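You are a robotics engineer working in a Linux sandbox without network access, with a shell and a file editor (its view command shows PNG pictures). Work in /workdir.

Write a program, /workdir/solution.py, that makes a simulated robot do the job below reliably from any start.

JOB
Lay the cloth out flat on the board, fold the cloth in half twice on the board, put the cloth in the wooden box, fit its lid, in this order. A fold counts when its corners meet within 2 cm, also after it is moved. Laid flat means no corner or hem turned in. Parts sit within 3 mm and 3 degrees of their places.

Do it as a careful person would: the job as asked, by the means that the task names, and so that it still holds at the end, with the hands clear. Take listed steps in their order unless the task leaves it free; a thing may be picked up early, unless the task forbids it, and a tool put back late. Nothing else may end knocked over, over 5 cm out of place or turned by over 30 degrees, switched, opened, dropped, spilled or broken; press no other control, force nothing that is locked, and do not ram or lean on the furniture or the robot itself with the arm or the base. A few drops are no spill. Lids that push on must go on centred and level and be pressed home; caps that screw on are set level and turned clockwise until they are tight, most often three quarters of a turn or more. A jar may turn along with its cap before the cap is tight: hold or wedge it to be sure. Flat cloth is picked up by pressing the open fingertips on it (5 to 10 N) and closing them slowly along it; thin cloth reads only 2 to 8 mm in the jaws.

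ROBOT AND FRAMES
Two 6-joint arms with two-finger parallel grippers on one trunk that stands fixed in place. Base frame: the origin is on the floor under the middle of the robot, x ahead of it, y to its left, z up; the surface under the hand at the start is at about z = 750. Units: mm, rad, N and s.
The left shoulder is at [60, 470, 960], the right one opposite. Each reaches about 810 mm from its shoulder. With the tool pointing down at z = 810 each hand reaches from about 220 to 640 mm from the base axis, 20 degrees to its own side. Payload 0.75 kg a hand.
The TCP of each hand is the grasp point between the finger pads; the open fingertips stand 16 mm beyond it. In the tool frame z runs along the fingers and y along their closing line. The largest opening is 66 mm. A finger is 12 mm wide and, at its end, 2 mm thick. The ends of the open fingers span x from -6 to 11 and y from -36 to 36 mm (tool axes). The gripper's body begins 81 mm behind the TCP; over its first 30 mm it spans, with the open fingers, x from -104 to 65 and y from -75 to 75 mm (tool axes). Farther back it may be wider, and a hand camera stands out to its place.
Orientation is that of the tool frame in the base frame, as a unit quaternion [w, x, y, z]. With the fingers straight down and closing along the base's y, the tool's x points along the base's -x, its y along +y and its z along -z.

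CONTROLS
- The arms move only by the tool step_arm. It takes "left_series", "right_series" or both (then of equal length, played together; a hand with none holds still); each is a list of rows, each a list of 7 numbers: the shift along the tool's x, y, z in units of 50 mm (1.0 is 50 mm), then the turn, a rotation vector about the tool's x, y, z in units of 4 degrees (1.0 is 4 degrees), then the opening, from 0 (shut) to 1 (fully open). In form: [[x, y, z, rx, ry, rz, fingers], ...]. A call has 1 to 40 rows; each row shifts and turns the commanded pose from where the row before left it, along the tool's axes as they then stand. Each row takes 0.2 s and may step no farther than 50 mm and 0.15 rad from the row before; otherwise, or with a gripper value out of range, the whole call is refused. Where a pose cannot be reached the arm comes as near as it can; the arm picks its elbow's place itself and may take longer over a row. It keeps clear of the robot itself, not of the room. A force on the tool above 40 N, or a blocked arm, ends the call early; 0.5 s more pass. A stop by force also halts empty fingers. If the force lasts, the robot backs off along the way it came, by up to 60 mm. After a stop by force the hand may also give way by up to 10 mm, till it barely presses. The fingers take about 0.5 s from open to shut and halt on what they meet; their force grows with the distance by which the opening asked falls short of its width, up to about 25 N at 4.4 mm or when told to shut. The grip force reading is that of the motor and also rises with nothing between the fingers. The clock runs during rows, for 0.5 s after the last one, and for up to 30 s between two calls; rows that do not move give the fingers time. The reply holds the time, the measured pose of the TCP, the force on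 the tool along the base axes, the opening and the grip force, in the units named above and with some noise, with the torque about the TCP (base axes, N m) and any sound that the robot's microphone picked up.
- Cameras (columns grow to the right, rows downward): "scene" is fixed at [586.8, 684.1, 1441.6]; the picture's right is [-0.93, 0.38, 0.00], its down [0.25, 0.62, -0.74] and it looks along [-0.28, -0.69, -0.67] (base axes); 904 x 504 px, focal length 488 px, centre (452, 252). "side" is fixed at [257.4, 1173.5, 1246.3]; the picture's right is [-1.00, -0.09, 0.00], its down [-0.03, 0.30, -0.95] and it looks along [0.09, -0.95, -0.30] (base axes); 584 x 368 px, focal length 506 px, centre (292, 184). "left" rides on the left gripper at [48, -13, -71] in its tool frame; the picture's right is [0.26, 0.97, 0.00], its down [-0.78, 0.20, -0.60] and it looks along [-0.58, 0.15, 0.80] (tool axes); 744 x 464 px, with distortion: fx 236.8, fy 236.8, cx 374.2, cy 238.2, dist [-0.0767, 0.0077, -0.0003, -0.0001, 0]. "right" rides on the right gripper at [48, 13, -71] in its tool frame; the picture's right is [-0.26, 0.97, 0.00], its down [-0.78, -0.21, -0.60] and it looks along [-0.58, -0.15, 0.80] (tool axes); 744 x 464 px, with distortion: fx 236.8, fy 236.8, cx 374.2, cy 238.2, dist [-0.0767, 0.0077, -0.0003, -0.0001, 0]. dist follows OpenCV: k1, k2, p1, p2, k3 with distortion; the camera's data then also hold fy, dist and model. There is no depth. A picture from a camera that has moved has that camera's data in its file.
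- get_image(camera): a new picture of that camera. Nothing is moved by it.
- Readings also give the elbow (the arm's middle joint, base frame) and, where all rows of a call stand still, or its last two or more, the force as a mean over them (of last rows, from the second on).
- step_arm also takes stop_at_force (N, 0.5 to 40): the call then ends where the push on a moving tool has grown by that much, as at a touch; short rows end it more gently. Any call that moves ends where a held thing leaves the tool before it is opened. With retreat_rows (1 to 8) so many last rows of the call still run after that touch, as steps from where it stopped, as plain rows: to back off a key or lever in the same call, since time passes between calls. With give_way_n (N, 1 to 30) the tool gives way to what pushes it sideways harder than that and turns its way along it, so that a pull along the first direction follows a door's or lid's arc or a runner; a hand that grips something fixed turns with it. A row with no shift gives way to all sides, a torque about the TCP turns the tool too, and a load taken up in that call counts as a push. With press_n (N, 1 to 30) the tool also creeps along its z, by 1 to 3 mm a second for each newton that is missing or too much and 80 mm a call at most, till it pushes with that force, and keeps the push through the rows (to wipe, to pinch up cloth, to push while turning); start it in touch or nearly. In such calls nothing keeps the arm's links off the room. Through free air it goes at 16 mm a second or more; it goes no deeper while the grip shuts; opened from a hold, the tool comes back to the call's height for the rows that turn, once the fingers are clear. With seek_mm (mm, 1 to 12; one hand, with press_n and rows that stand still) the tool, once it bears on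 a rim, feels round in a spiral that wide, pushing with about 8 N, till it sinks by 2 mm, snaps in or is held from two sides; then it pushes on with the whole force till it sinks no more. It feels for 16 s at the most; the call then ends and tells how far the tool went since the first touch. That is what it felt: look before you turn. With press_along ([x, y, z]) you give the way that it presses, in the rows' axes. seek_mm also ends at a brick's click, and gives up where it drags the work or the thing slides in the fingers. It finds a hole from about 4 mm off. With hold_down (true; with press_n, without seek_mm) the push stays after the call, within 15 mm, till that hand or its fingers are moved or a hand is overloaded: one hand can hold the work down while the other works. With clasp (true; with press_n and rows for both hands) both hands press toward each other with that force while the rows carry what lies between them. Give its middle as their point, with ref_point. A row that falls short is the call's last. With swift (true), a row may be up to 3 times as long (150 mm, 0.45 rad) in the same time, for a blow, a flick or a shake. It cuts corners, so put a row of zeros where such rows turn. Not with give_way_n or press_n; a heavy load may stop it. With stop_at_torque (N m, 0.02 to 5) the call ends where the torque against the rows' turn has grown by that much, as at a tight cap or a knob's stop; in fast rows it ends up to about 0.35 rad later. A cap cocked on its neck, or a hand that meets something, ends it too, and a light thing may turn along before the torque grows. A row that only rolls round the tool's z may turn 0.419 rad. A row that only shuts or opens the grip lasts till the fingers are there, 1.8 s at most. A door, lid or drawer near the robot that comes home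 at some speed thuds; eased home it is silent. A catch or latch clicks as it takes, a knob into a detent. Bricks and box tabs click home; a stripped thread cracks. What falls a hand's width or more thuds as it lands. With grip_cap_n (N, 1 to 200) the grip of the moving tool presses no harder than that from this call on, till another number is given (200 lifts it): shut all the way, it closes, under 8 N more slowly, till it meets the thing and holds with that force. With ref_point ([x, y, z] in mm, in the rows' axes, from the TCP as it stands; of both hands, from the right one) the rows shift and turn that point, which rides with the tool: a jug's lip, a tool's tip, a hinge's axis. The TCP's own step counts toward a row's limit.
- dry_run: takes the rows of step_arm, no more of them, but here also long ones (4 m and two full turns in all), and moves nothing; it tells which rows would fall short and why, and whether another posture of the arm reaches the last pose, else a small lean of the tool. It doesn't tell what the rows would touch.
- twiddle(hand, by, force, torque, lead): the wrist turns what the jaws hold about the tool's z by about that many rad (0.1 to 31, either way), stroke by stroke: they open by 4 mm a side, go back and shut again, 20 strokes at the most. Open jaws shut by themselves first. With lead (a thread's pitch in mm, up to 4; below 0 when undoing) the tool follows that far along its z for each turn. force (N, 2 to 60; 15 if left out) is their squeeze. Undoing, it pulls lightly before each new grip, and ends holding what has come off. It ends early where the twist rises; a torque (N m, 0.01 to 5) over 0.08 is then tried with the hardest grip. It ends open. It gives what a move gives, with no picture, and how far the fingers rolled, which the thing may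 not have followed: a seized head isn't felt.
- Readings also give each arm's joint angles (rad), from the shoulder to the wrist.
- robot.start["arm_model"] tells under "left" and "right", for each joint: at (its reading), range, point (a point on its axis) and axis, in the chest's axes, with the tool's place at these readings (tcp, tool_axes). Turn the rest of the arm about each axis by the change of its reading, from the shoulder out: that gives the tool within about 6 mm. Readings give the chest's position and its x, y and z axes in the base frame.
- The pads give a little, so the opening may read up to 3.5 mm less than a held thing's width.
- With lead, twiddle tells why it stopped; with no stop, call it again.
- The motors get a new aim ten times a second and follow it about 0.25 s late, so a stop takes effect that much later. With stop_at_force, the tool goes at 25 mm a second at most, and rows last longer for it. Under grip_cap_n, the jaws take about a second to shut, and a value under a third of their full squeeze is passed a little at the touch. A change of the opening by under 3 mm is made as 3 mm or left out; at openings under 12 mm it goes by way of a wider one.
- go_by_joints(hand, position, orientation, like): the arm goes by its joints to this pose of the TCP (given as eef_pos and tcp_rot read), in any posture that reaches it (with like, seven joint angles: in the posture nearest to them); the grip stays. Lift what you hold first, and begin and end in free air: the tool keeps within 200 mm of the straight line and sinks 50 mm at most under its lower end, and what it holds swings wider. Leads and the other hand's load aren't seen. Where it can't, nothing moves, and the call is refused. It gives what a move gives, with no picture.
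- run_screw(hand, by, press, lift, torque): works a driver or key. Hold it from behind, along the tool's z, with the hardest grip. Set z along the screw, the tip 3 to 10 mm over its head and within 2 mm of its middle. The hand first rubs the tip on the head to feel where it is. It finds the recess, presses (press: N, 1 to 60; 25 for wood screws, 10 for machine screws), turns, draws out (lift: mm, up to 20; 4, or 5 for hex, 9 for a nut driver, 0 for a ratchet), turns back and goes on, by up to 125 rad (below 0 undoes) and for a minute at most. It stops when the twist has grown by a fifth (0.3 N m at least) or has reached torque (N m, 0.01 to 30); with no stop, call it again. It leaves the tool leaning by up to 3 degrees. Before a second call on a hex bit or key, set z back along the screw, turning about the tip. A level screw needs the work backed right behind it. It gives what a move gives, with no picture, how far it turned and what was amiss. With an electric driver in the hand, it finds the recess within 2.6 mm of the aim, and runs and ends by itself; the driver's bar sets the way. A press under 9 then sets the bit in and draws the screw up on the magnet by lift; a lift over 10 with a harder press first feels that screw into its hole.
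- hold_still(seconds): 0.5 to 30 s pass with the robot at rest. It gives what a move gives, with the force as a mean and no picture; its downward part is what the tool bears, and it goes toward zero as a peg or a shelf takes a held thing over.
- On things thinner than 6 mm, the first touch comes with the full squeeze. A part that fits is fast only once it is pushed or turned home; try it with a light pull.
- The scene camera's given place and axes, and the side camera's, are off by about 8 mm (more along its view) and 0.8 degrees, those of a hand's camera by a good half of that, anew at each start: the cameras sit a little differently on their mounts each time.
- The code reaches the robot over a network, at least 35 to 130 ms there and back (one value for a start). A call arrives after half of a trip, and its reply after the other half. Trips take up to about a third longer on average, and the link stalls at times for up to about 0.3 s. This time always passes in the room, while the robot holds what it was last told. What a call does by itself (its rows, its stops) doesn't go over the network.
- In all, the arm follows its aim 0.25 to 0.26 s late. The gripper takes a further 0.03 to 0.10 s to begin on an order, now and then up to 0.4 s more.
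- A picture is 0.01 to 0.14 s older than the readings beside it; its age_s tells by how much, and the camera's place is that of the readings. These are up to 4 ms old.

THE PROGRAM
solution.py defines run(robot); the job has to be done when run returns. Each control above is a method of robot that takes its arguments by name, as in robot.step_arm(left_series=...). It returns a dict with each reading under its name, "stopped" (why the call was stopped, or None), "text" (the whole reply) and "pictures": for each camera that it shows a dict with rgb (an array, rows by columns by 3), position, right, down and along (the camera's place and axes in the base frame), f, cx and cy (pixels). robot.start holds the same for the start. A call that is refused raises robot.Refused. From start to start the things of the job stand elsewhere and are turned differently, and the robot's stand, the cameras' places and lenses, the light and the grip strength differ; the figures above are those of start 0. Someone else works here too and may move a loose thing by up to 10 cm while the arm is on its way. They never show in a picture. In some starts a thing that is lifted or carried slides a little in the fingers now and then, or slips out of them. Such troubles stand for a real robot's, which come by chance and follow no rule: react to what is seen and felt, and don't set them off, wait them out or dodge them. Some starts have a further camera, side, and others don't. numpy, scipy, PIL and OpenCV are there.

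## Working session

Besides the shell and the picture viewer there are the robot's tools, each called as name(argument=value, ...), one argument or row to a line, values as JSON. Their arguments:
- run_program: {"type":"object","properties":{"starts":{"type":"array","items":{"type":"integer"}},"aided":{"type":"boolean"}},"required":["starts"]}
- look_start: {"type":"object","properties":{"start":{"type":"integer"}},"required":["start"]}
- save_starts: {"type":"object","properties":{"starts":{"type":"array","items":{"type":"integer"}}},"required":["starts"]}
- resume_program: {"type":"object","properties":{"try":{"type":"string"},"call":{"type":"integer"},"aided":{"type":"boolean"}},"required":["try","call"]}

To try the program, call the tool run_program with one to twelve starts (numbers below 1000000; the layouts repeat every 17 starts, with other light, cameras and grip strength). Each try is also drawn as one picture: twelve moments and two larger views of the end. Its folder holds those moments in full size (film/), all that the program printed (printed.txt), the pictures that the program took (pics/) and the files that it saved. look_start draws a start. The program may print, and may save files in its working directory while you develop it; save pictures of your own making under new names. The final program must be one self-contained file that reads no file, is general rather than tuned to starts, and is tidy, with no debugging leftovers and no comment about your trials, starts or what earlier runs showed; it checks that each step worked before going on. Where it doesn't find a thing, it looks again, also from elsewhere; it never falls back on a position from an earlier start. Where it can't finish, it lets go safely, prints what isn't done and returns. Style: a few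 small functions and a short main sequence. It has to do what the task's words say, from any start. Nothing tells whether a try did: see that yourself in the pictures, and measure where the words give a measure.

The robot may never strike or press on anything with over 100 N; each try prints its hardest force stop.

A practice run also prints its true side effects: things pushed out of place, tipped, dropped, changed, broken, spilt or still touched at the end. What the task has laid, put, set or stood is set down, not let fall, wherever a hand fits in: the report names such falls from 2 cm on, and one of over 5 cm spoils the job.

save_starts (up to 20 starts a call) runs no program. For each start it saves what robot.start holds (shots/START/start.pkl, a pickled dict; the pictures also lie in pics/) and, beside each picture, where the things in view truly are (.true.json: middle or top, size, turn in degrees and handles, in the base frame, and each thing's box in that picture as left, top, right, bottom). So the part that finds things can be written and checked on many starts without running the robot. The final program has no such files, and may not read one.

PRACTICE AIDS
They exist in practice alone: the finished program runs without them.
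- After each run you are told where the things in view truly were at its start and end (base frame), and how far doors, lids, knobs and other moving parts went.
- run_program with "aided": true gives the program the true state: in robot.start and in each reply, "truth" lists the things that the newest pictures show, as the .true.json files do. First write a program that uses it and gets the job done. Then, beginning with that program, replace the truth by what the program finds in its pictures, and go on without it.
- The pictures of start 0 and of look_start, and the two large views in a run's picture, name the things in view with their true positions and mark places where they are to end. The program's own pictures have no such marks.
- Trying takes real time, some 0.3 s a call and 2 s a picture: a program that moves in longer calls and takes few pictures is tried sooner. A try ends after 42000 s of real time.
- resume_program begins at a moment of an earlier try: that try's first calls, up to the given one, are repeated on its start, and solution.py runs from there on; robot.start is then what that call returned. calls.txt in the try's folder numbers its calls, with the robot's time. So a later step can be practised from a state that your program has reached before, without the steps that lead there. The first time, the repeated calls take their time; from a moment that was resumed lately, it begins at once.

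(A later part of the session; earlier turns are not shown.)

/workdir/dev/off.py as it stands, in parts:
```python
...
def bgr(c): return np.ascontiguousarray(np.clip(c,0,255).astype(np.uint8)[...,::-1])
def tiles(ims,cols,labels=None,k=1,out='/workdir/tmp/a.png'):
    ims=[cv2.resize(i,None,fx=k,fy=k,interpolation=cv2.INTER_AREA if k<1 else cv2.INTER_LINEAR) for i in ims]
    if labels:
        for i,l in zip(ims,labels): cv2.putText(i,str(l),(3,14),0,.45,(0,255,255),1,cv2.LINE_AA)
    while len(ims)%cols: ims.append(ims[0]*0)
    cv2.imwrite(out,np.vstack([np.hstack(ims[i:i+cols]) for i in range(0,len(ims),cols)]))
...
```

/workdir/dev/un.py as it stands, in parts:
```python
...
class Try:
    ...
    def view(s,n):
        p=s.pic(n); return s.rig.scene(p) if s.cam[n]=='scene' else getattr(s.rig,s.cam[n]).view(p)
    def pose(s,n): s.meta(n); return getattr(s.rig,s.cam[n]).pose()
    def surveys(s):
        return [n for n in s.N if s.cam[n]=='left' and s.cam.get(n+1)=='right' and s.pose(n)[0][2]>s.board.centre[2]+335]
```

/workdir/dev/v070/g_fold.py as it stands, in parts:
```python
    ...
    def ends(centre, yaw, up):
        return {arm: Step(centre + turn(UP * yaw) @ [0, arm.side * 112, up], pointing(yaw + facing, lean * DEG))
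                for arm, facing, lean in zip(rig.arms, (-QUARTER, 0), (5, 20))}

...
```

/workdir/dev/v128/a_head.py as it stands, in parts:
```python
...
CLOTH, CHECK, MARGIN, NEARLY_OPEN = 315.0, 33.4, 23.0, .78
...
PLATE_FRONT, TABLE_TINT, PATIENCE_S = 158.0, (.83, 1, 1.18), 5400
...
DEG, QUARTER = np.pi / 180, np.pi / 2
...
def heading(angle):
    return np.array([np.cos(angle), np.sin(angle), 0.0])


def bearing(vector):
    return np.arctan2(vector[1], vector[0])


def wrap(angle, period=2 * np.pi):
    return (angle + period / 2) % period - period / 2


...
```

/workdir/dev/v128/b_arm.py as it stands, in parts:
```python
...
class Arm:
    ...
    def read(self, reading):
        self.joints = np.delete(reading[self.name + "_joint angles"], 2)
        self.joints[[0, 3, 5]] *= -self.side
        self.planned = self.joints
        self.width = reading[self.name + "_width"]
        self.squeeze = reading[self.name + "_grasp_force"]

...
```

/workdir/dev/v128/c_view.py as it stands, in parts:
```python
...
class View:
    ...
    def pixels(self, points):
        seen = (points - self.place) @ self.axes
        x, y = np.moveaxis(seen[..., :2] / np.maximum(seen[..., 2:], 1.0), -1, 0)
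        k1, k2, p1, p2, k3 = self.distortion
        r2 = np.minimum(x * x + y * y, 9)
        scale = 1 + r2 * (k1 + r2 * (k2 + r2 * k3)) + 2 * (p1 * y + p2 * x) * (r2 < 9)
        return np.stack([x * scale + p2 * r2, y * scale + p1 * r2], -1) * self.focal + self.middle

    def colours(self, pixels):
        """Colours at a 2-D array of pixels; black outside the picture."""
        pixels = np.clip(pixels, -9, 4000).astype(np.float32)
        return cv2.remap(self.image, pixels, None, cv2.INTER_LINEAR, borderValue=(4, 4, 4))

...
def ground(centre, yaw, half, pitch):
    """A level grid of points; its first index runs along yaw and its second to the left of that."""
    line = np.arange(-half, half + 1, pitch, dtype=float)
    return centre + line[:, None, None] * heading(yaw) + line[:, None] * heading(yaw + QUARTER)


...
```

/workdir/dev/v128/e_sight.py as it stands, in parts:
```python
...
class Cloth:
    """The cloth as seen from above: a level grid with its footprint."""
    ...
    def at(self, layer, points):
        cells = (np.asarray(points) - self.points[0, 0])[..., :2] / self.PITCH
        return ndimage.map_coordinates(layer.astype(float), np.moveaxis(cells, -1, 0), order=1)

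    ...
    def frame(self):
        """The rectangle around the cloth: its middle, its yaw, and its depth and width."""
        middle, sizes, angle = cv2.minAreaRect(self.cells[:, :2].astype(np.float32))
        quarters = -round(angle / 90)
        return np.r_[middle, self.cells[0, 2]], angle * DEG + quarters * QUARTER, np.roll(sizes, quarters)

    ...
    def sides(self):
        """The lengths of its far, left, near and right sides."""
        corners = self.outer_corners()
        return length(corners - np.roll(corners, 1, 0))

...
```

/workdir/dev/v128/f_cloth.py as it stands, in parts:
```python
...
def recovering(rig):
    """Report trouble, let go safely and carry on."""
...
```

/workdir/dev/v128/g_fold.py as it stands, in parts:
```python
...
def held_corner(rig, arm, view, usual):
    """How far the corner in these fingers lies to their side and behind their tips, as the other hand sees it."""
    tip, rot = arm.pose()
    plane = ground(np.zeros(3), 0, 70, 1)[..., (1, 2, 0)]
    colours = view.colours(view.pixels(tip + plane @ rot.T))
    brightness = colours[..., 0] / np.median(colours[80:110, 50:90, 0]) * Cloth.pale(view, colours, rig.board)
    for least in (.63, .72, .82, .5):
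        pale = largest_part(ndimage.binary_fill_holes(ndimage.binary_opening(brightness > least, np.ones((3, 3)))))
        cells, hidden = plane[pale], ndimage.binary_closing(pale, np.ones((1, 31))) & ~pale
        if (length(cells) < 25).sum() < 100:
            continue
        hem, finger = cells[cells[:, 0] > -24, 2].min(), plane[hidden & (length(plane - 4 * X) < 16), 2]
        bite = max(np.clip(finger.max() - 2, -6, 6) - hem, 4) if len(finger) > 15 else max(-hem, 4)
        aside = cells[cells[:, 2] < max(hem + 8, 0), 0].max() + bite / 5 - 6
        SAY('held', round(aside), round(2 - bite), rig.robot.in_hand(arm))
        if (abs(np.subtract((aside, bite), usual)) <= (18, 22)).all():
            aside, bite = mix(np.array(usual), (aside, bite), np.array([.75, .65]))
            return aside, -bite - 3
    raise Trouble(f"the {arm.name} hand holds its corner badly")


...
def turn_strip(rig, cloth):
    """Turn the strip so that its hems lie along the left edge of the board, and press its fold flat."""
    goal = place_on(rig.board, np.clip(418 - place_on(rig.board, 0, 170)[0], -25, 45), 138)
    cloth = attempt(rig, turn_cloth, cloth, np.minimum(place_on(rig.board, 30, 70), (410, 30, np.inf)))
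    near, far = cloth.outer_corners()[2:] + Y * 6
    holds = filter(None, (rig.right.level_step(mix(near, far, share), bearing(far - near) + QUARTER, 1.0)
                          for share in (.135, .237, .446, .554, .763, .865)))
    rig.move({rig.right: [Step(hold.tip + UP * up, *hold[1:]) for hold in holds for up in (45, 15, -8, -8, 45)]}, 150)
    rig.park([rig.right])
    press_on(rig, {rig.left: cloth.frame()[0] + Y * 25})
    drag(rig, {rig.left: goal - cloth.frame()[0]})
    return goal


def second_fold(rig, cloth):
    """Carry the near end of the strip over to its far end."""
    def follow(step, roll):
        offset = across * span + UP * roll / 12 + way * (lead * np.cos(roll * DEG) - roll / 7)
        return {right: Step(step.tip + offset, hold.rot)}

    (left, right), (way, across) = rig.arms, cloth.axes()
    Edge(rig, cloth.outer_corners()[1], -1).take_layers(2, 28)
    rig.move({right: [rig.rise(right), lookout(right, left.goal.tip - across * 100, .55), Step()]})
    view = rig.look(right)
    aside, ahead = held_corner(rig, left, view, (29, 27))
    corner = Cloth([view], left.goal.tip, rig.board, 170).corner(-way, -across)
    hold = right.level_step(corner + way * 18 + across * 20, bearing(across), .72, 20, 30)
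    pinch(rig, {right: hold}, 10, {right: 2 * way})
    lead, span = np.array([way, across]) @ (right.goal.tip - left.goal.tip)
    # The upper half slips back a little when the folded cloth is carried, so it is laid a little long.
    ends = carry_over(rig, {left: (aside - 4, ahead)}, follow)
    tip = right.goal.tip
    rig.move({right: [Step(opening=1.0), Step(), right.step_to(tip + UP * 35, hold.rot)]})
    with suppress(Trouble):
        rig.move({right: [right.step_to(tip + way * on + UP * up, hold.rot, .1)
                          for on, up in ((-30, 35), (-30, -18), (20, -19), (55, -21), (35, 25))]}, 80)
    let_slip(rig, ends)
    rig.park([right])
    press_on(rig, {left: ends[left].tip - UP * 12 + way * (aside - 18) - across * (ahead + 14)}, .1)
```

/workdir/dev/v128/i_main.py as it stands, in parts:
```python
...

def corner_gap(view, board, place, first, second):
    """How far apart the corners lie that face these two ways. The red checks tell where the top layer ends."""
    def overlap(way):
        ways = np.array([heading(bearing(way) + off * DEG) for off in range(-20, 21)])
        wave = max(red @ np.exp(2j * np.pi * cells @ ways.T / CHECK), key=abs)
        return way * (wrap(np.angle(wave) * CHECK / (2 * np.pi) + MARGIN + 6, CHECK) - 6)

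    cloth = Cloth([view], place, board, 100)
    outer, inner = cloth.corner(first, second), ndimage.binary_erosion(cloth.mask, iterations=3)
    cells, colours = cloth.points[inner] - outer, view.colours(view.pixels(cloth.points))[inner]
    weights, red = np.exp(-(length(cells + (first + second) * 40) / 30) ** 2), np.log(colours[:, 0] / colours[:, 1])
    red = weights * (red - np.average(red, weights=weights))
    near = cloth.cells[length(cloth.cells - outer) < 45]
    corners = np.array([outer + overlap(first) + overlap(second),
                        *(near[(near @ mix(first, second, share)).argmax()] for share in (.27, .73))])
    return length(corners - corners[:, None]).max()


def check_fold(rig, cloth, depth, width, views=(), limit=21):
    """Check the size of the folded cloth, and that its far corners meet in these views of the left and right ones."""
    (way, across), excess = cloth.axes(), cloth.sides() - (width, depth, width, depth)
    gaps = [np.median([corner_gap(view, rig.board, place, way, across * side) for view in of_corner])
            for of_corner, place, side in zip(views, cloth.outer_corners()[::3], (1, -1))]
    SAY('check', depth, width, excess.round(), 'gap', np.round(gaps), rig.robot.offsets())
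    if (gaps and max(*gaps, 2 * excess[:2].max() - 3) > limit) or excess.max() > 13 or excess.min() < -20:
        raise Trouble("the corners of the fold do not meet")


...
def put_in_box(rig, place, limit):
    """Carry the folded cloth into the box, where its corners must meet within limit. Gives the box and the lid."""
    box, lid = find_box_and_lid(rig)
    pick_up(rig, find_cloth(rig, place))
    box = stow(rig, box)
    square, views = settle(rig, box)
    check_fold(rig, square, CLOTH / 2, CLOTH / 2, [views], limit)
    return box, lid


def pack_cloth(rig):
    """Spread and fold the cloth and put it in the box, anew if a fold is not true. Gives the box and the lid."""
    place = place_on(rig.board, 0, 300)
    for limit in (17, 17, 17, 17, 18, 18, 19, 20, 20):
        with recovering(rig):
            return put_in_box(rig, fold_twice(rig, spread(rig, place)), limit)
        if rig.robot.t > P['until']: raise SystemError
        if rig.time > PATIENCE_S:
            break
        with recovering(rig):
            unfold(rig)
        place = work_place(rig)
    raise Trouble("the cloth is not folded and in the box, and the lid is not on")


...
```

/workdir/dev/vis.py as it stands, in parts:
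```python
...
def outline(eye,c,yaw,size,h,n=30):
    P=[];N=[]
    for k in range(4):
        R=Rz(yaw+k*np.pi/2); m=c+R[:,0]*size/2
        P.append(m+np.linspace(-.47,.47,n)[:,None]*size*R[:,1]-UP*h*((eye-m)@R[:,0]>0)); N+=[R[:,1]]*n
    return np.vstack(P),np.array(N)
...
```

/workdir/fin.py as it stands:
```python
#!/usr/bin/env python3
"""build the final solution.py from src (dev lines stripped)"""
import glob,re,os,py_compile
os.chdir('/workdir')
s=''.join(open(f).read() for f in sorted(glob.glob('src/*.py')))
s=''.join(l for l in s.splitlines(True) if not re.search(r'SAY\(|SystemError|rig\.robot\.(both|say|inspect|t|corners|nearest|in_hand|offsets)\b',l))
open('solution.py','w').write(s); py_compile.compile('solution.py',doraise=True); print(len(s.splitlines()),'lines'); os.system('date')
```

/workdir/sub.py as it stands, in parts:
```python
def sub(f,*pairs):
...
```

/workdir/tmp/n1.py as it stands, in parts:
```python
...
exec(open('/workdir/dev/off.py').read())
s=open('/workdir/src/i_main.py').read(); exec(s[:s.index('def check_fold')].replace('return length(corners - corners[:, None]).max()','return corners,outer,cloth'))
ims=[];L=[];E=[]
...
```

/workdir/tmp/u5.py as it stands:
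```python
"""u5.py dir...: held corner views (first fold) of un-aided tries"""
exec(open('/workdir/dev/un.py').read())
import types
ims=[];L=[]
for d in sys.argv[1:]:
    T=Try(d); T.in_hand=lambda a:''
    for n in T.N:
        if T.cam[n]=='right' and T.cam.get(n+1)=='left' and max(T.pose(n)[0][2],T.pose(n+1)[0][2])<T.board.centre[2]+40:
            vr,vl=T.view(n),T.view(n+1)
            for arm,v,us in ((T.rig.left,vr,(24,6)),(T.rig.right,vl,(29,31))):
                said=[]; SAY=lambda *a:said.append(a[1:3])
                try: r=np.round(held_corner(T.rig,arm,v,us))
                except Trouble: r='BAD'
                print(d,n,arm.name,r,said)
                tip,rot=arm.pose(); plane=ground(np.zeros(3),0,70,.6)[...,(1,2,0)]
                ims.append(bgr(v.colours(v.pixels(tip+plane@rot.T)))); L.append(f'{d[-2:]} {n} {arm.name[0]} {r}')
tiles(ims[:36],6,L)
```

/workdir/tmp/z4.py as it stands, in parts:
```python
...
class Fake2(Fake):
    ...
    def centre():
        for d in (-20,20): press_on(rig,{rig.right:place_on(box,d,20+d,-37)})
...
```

View /workdir/tmp/a.png

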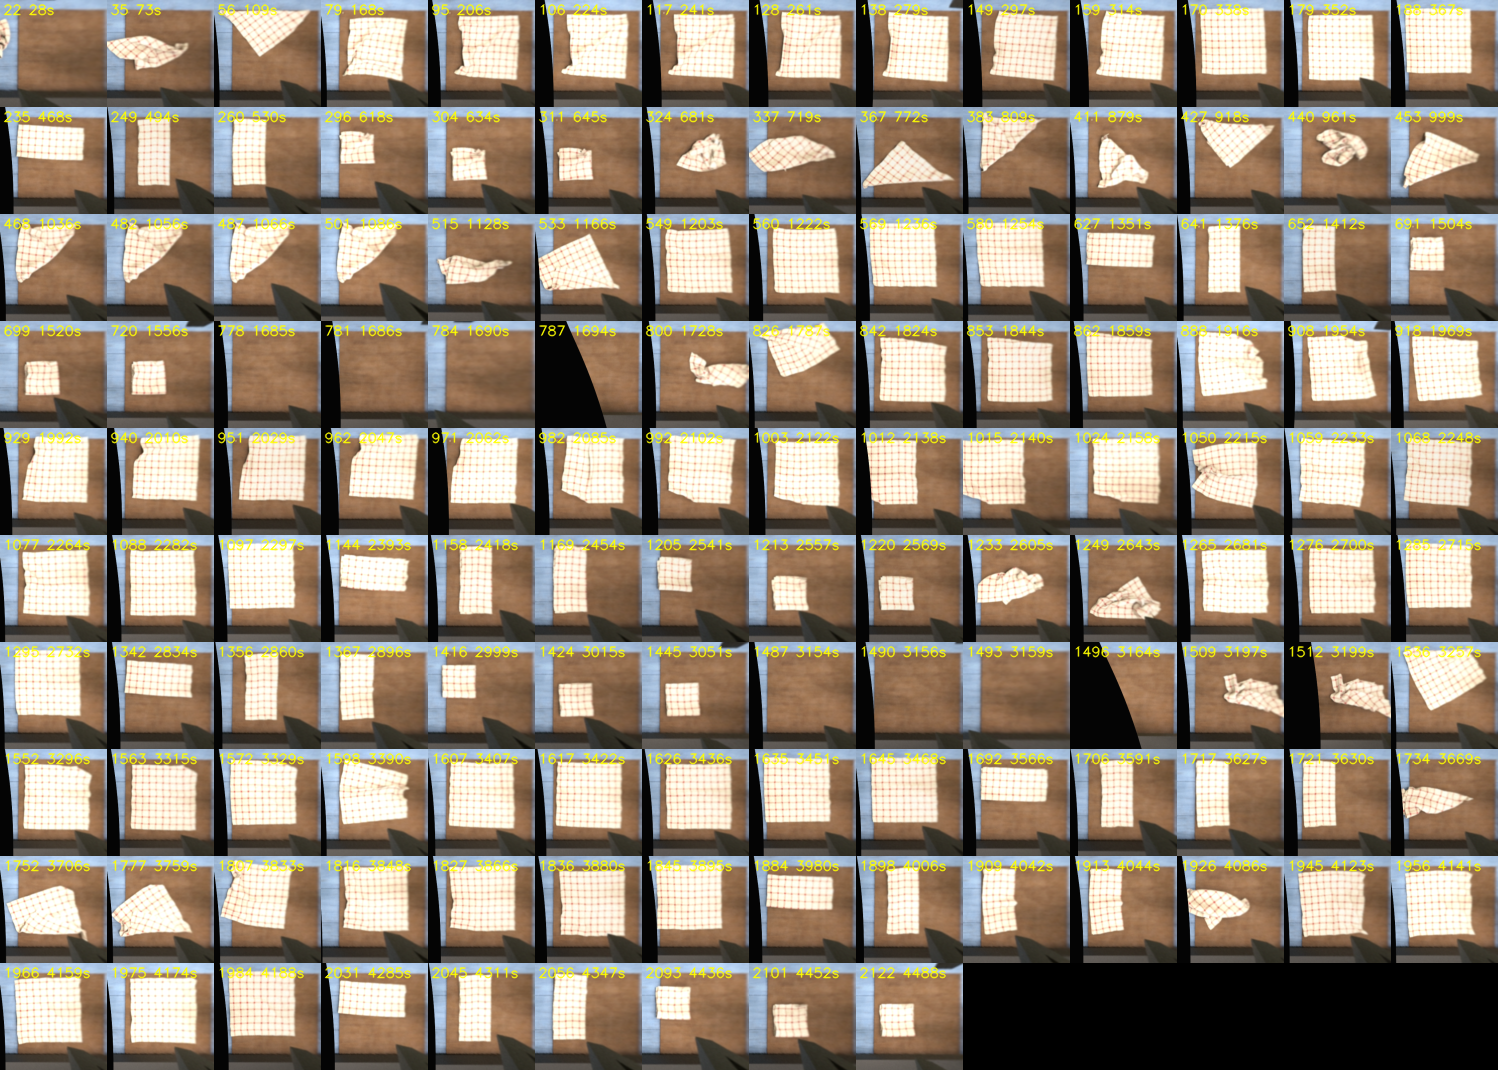

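```bash
cd /workdir && cat > tmp/t.py <<'EOF'
exec(open('/workdir/dev/un.py').read())
ims=[];L=[]
for d in sys.argv[1:]:
    T=Try(d); S=T.surveys(); B=T.board
    for n in T.N:
        if n>30 and T.cam[n]=='left' and T.cam.get(n+1)=='right' and 150<T.pose(n)[0][2]-B.centre[2]<215:
            s=[k for k in S if k>n][1]; V=[T.view(s),T.view(s+1)]; C=Cloth(V,B.centre+Y*100,B); ex=(C.sides()-(157.5,315,157.5,315)).round().astype(int)
            print(d,s,ex,round(C.share,2))
            if ex.max()>12 or ex.min()<-15:
                for v in V:
                    pts=ground(C.frame()[0],0,185,1); im=bgr(v.colours(v.pixels(pts))); p=C.at(C.mask,pts)>.5; im[p&~ndimage.binary_erosion(p)]=(0,200,0); ims.append(np.ascontiguousarray(im[::-1,::-1])); L.append(f'{d[-2:]} {s} {ex}')
tiles(ims,4,L)
EOF
python tmp/t.py 128_start{87,88,90,92,93,94,95,96,97,98}
```

```text
128_start87 198 [ 1  7 -5 -3] 0.5
128_start87 698 [-1  7 -2  3] 0.51
128_start87 1187 [ 0  1 -1 -7] 0.5
128_start88 302 [ 1  5  1 -3] 0.5
128_start88 712 [-1 17 -1  1] 0.51
128_start88 1241 [ 0 17  0 -3] 0.51
128_start88 1442 [-4  1  1 -7] 0.49
128_start88 1795 [-1 17  1 -5] 0.51
128_start88 1990 [ -2   1  -4 -18] 0.48
128_start88 2138 [ 1  9  0 -7] 0.51
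128_start90 314 [-2  6 -3 -1] 0.5
128_start90 793 [-4  3  1 -3] 0.48
128_start92 425 [-5  5  1 -3] 0.5
128_start93 253 [-2  9 -3  3] 0.51
128_start93 526 [ 1  9 -4  3] 0.51
128_start93 916 [-1  8 -6 -1] 0.5
128_start93 1426 [ 0  7 -8  2] 0.51
128_start94 372 [-3  7 -1 -1] 0.5
128_start94 967 [  1   1   1 -15] 0.48
128_start95 269 [-3 10 -3  2] 0.5
128_start96 353 [-5  5 -1 -4] 0.5
128_start96 887 [-3  6  0 -1] 0.5
128_start96 1429 [-11   3  -1  -1] 0.49
128_start97 453 [-5  5  0  3] 0.5
128_start97 901 [-7  5  0 -7] 0.49
128_start98 252 [-5  5 -2 -1] 0.49
```

View /workdir/tmp/a.png

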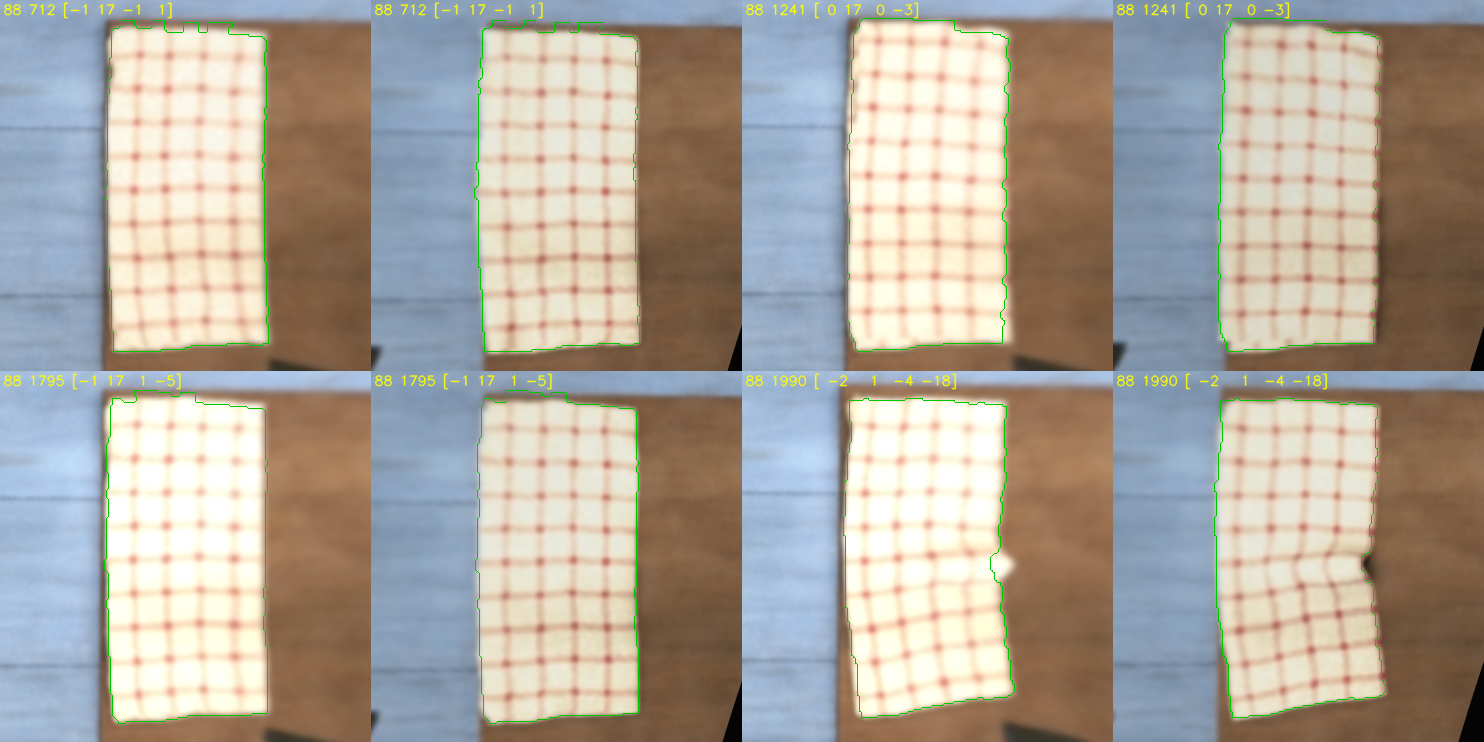

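```bash
cd /workdir && python tmp/z4.py > tmp/z_before.txt 2>&1; python - <<'EOF'
from sub import sub
sub('src/g_fold.py','''    for least in (.63, .72, .82, .5):
''','''    for slack, least in product((1, 1.35), (.63, .72, .82, .5, .95)):
''','''(abs(np.subtract((aside, bite), usual)) <= (18, 22)).all()''','''(abs(np.subtract((aside, bite), usual)) <= (18 * slack, 22 * slack)).all()''',
'aside - 4, ahead','aside - 7, ahead','-25, 45), 138)','-25, 39), 138)')
sub('src/i_main.py',('def corner_gap','    cloth = Cloth([view], place, board, 100)'),
'''def corner_gap(view, board, place, first, second, short):
    """How far apart the corners lie that face these two ways.

    The red checks tell where the top layer ends. They repeat, so it is taken to end about short inside the outline.
    """
    def overlap(way):
        ways = np.array([heading(bearing(way) + off * DEG) for off in range(-20, 21)])
        wave = max(red @ np.exp(2j * np.pi * cells @ ways.T / CHECK), key=abs)
        return way * (wrap(np.angle(wave) * CHECK / (2 * np.pi) + MARGIN + short, CHECK) - short)

''','views=(), limit=21):','views=(), limit=21, short=8):','place, way, across * side) for','place, way, across * side, short) for',
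'[views], limit)','[views], limit, 11.5)',
'''    for limit in (17, 17, 17, 17, 18, 18, 19, 20, 20):
        with recovering(rig):
''','''    for _ in range(20):
        with recovering(rig):
            limit = np.interp(rig.time / PATIENCE_S, (.6, .9), (17, 20))
''')
sub('src/a_head.py','5400','7200')
EOF
python tmp/z4.py > tmp/z_after.txt 2>&1; diff tmp/z_before.txt tmp/z_after.txt; python tmp/u5.py 128_start{91,96} | grep right; sed -n 1,60p tmp/z4.py
```

```text
128_start91 262 right [ 23. -22.] [(20, -10)]
128_start91 608 right [ 12. -22.] [(6, -10), (5, -10), (4, -9), (18, -67), (-5, -8), (6, -10)]
128_start91 710 right [ 16. -20.] [(11, -8)]
128_start91 773 right [ 15. -18.] [(10, -5), (11, -6), (11, -6), (22, -61), (9, -4), (10, -5)]
128_start91 847 right [ 16. -18.] [(12, -4), (12, -5), (13, -6), (24, -61), (12, -6), (12, -4)]
128_start91 930 right [ 18. -20.] [(14, -6), (14, -7)]
128_start91 1033 right [ 28. -21.] [(28, -9)]
128_start91 1257 right [ 21. -31.] [(30, -73), (30, -73), (29, -73), (30, -73), (18, -25)]
128_start91 1381 right [ 37. -37.] [(47, -73), (47, -73), (47, -73), (47, -73), (39, -34)]
128_start96 313 right [ 28. -37.] [(28, -34)]
128_start96 849 right [ 19. -37.] [(22, -67), (21, -61), (21, -61), (22, -67), (15, -34)]
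128_start96 1391 right [ 19. -40.] [(23, -73), (16, -39)]
import sys,json; __name__='x'
exec(open('/workdir/tmp/z2.py').read()); exec(open('/workdir/dev/p.py').read())
class V0: place=np.array([300.,0,1000])
Bot.in_hand=Bot.offsets=lambda *a:0
class Fake2(Fake):
    def look(s,a): return V0
    def scene(s): return V0
    def press(s,holds,force,openings,slides=None,**k):
        Fake.press(s,holds,force,openings)
        for a in holds:
            if slides:
                a.goal=Step(a.goal.tip+slides[a]*sum(o>0 for o in openings),a.goal.rot)
                if not a.reaches(*a.goal[:2]): print('UNREACHED press',a.name,a.goal.tip,end=' ')
corner_gap=lambda *a:0; find_cloth=lambda r,p:(survey(r,C.cells.mean(0)),C)[1]; grip_knob=lambda r:0; Cloth=lambda *a:C; held_corner=lambda *a:(25,-25); fit_slab=lambda v,r,*a:r
_lc=lower_corner; lower_corner=lambda r,a,w:_lc(r,a,w)-w*45
Edge.overhang=lambda e:(e.rig.move({e.arm:[e.jaws(90,-50,90),e.jaws(90,-40,45)]}),5)[1]; shut_on_cloth=lambda *a:1
for n in range(17):
    if n==4: n=21
    f=glob.glob(f'/workdir/shots/{n}/pics/*scene.true.json')[0]; T=json.load(open(f)); T={t['name']:t for t in (T if isinstance(T,list) else T['things'])}
    g=lambda t:t['yaw']*DEG
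    rig=Fake2(S[0]); z=rig.board.centre[2]; B=rig.board=Square(np.array([*T['board']['top'][:2],z]),wrap(g(T['board']),QUARTER)); print(n,B.centre[:2],round(B.yaw/DEG),end=' ')
    w=work_place(rig); yaw=B.yaw/DEG
    box=Square(place_on(B,-91,-350,39),B.yaw); lid=Square(np.array([*T['wooden lid']['centre'][:2],z+8]),wrap(g(T['wooden lid']),QUARTER))
    def attempt(rig,action,cloth,*a):
        survey(rig,cloth.cells.mean(0)); action(rig,cloth,*a); survey(rig,cloth.cells.mean(0))
        if action is slide_cloth: return put(*a[0][:2],yaw,cloth.frame()[2])
        if action is turn_cloth: return put(*a[0][:2],yaw,cloth.frame()[2][::-1])
        return cloth
    def flat(): return put(*w[:2],yaw,(315,315))
    def two():
        goal=place_on(B,0,max(72,P['ymin']-B.centre[1]))
        p=turn_strip(rig,put(445,goal[1]-20,yaw,(157,320))); second_fold(rig,put(p[0],p[1],yaw,(315,160)))
    def three():
        p=place_on(B,np.clip(418-place_on(B,0,170)[0],-25,45)+25,150)
        draw_in(rig,put(*p[:2],yaw,(160,160))); p=place_on(B,410-place_on(B,0,210)[0]-80,108); close_ups(rig,put(*p[:2],yaw,(160,160)),[rig.left]); survey(rig,p); pick_up(rig,C); stow(rig,box)
    def comb():
        c=tidy(rig,put(*w[:2],yaw,(292,292))); bring(rig,put(*open_place(rig)[:2],yaw,(315,315)),work_place(rig,25,25),16)
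    def rot(): h=handy_place(rig,65); turn_cloth(rig,put(h[0],h[1]-15,yaw,(315,315)),h)
    def s0(): stretch_hem(rig,flat(),0)
    def s1(): stretch_hem(rig,flat(),1)
    def s2(): stretch_hem(rig,flat(),2)
    def s3(): stretch_hem(rig,flat(),3)
    def one(): first_fold(rig,flat())
    def cu():
        goal=place_on(B,0,max(72,P['ymin']-B.centre[1])); close_ups(rig,put(495,goal[1]-15,yaw,(157,315)),rig.arms); unfold(rig); put(*box.centre[:2],yaw,(157,157)); unfold(rig)
    def centre():
        for d in (-20,20): press_on(rig,{rig.right:place_on(box,d,20+d,-37)})
    for f in (cu,centre,comb,rot,s0,s1,s2,s3,one,two,three,lambda:put_lid_on(rig,box,lid)):
        try: survey(rig,w); f()
        except Trouble as t:
            if 'knob' not in str(t) and 'home' not in str(t): print('\n   ',f.__name__,t,[x.name+':'+x.line[:30] for x in traceback.extract_tb(t.__traceback__)[2:-1] if x.name[0]!='<'][-3:],end=' ')
    print()
```

```bash
cd /workdir && ./fin.py && python tmp/lint.py; awk 'length>120' solution.py; ls -d runs/*start{15,32,49,83} | tr '\n' ' '
```

```text
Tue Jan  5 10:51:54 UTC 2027
1614 lines
unused def run
unused in carry_over {'step'}
151 functions; longest [(23, 'take'), (25, 'second_fold'), (26, 'calibrate'), (29, 'move')]
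[]
runs/050_start15 runs/054_start15 runs/066_start15 runs/080_start15 runs/091_start15 runs/107_start15 runs/110_start15 runs/113_start32 runs/114_start32 runs/118_start49 runs/120_start15 runs/123_start83 
```

View /workdir/runs/123_start83/film.png

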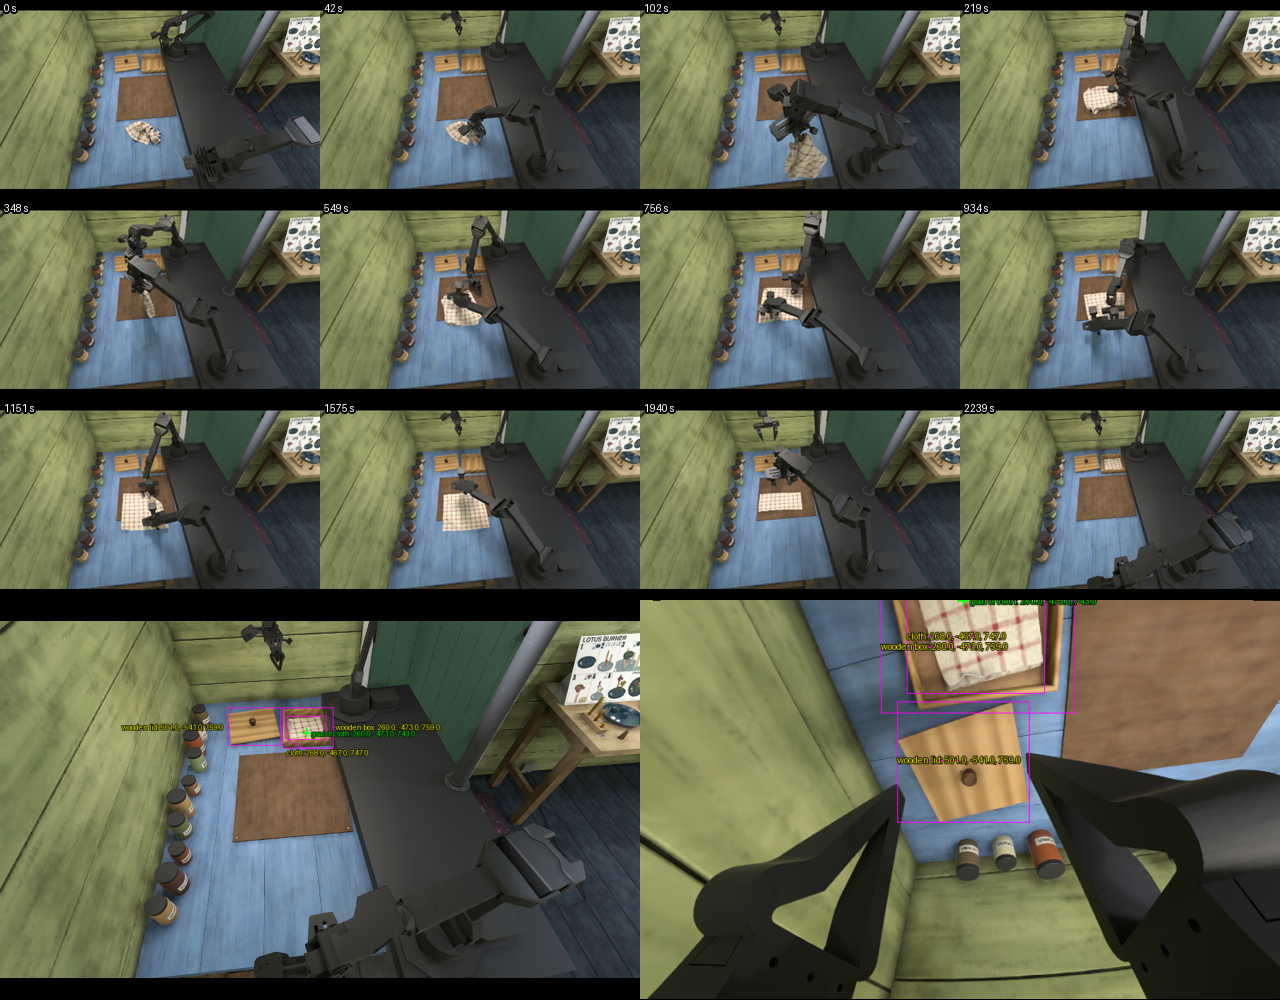

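```bash
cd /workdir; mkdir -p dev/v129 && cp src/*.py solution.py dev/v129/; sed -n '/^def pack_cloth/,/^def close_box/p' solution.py
```

```text
def pack_cloth(rig):
    """Spread and fold the cloth and put it in the box, anew if a fold is not true. Gives the box and the lid."""
    place = place_on(rig.board, 0, 300)
    for _ in range(20):
        with recovering(rig):
            limit = np.interp(rig.time / PATIENCE_S, (.6, .9), (17, 20))
            return put_in_box(rig, fold_twice(rig, spread(rig, place)), limit)
        if rig.time > PATIENCE_S:
            break
        with recovering(rig):
            unfold(rig)
        place = work_place(rig)
    raise Trouble("the cloth is not folded and in the box, and the lid is not on")


def close_box(rig, box, lid):
```

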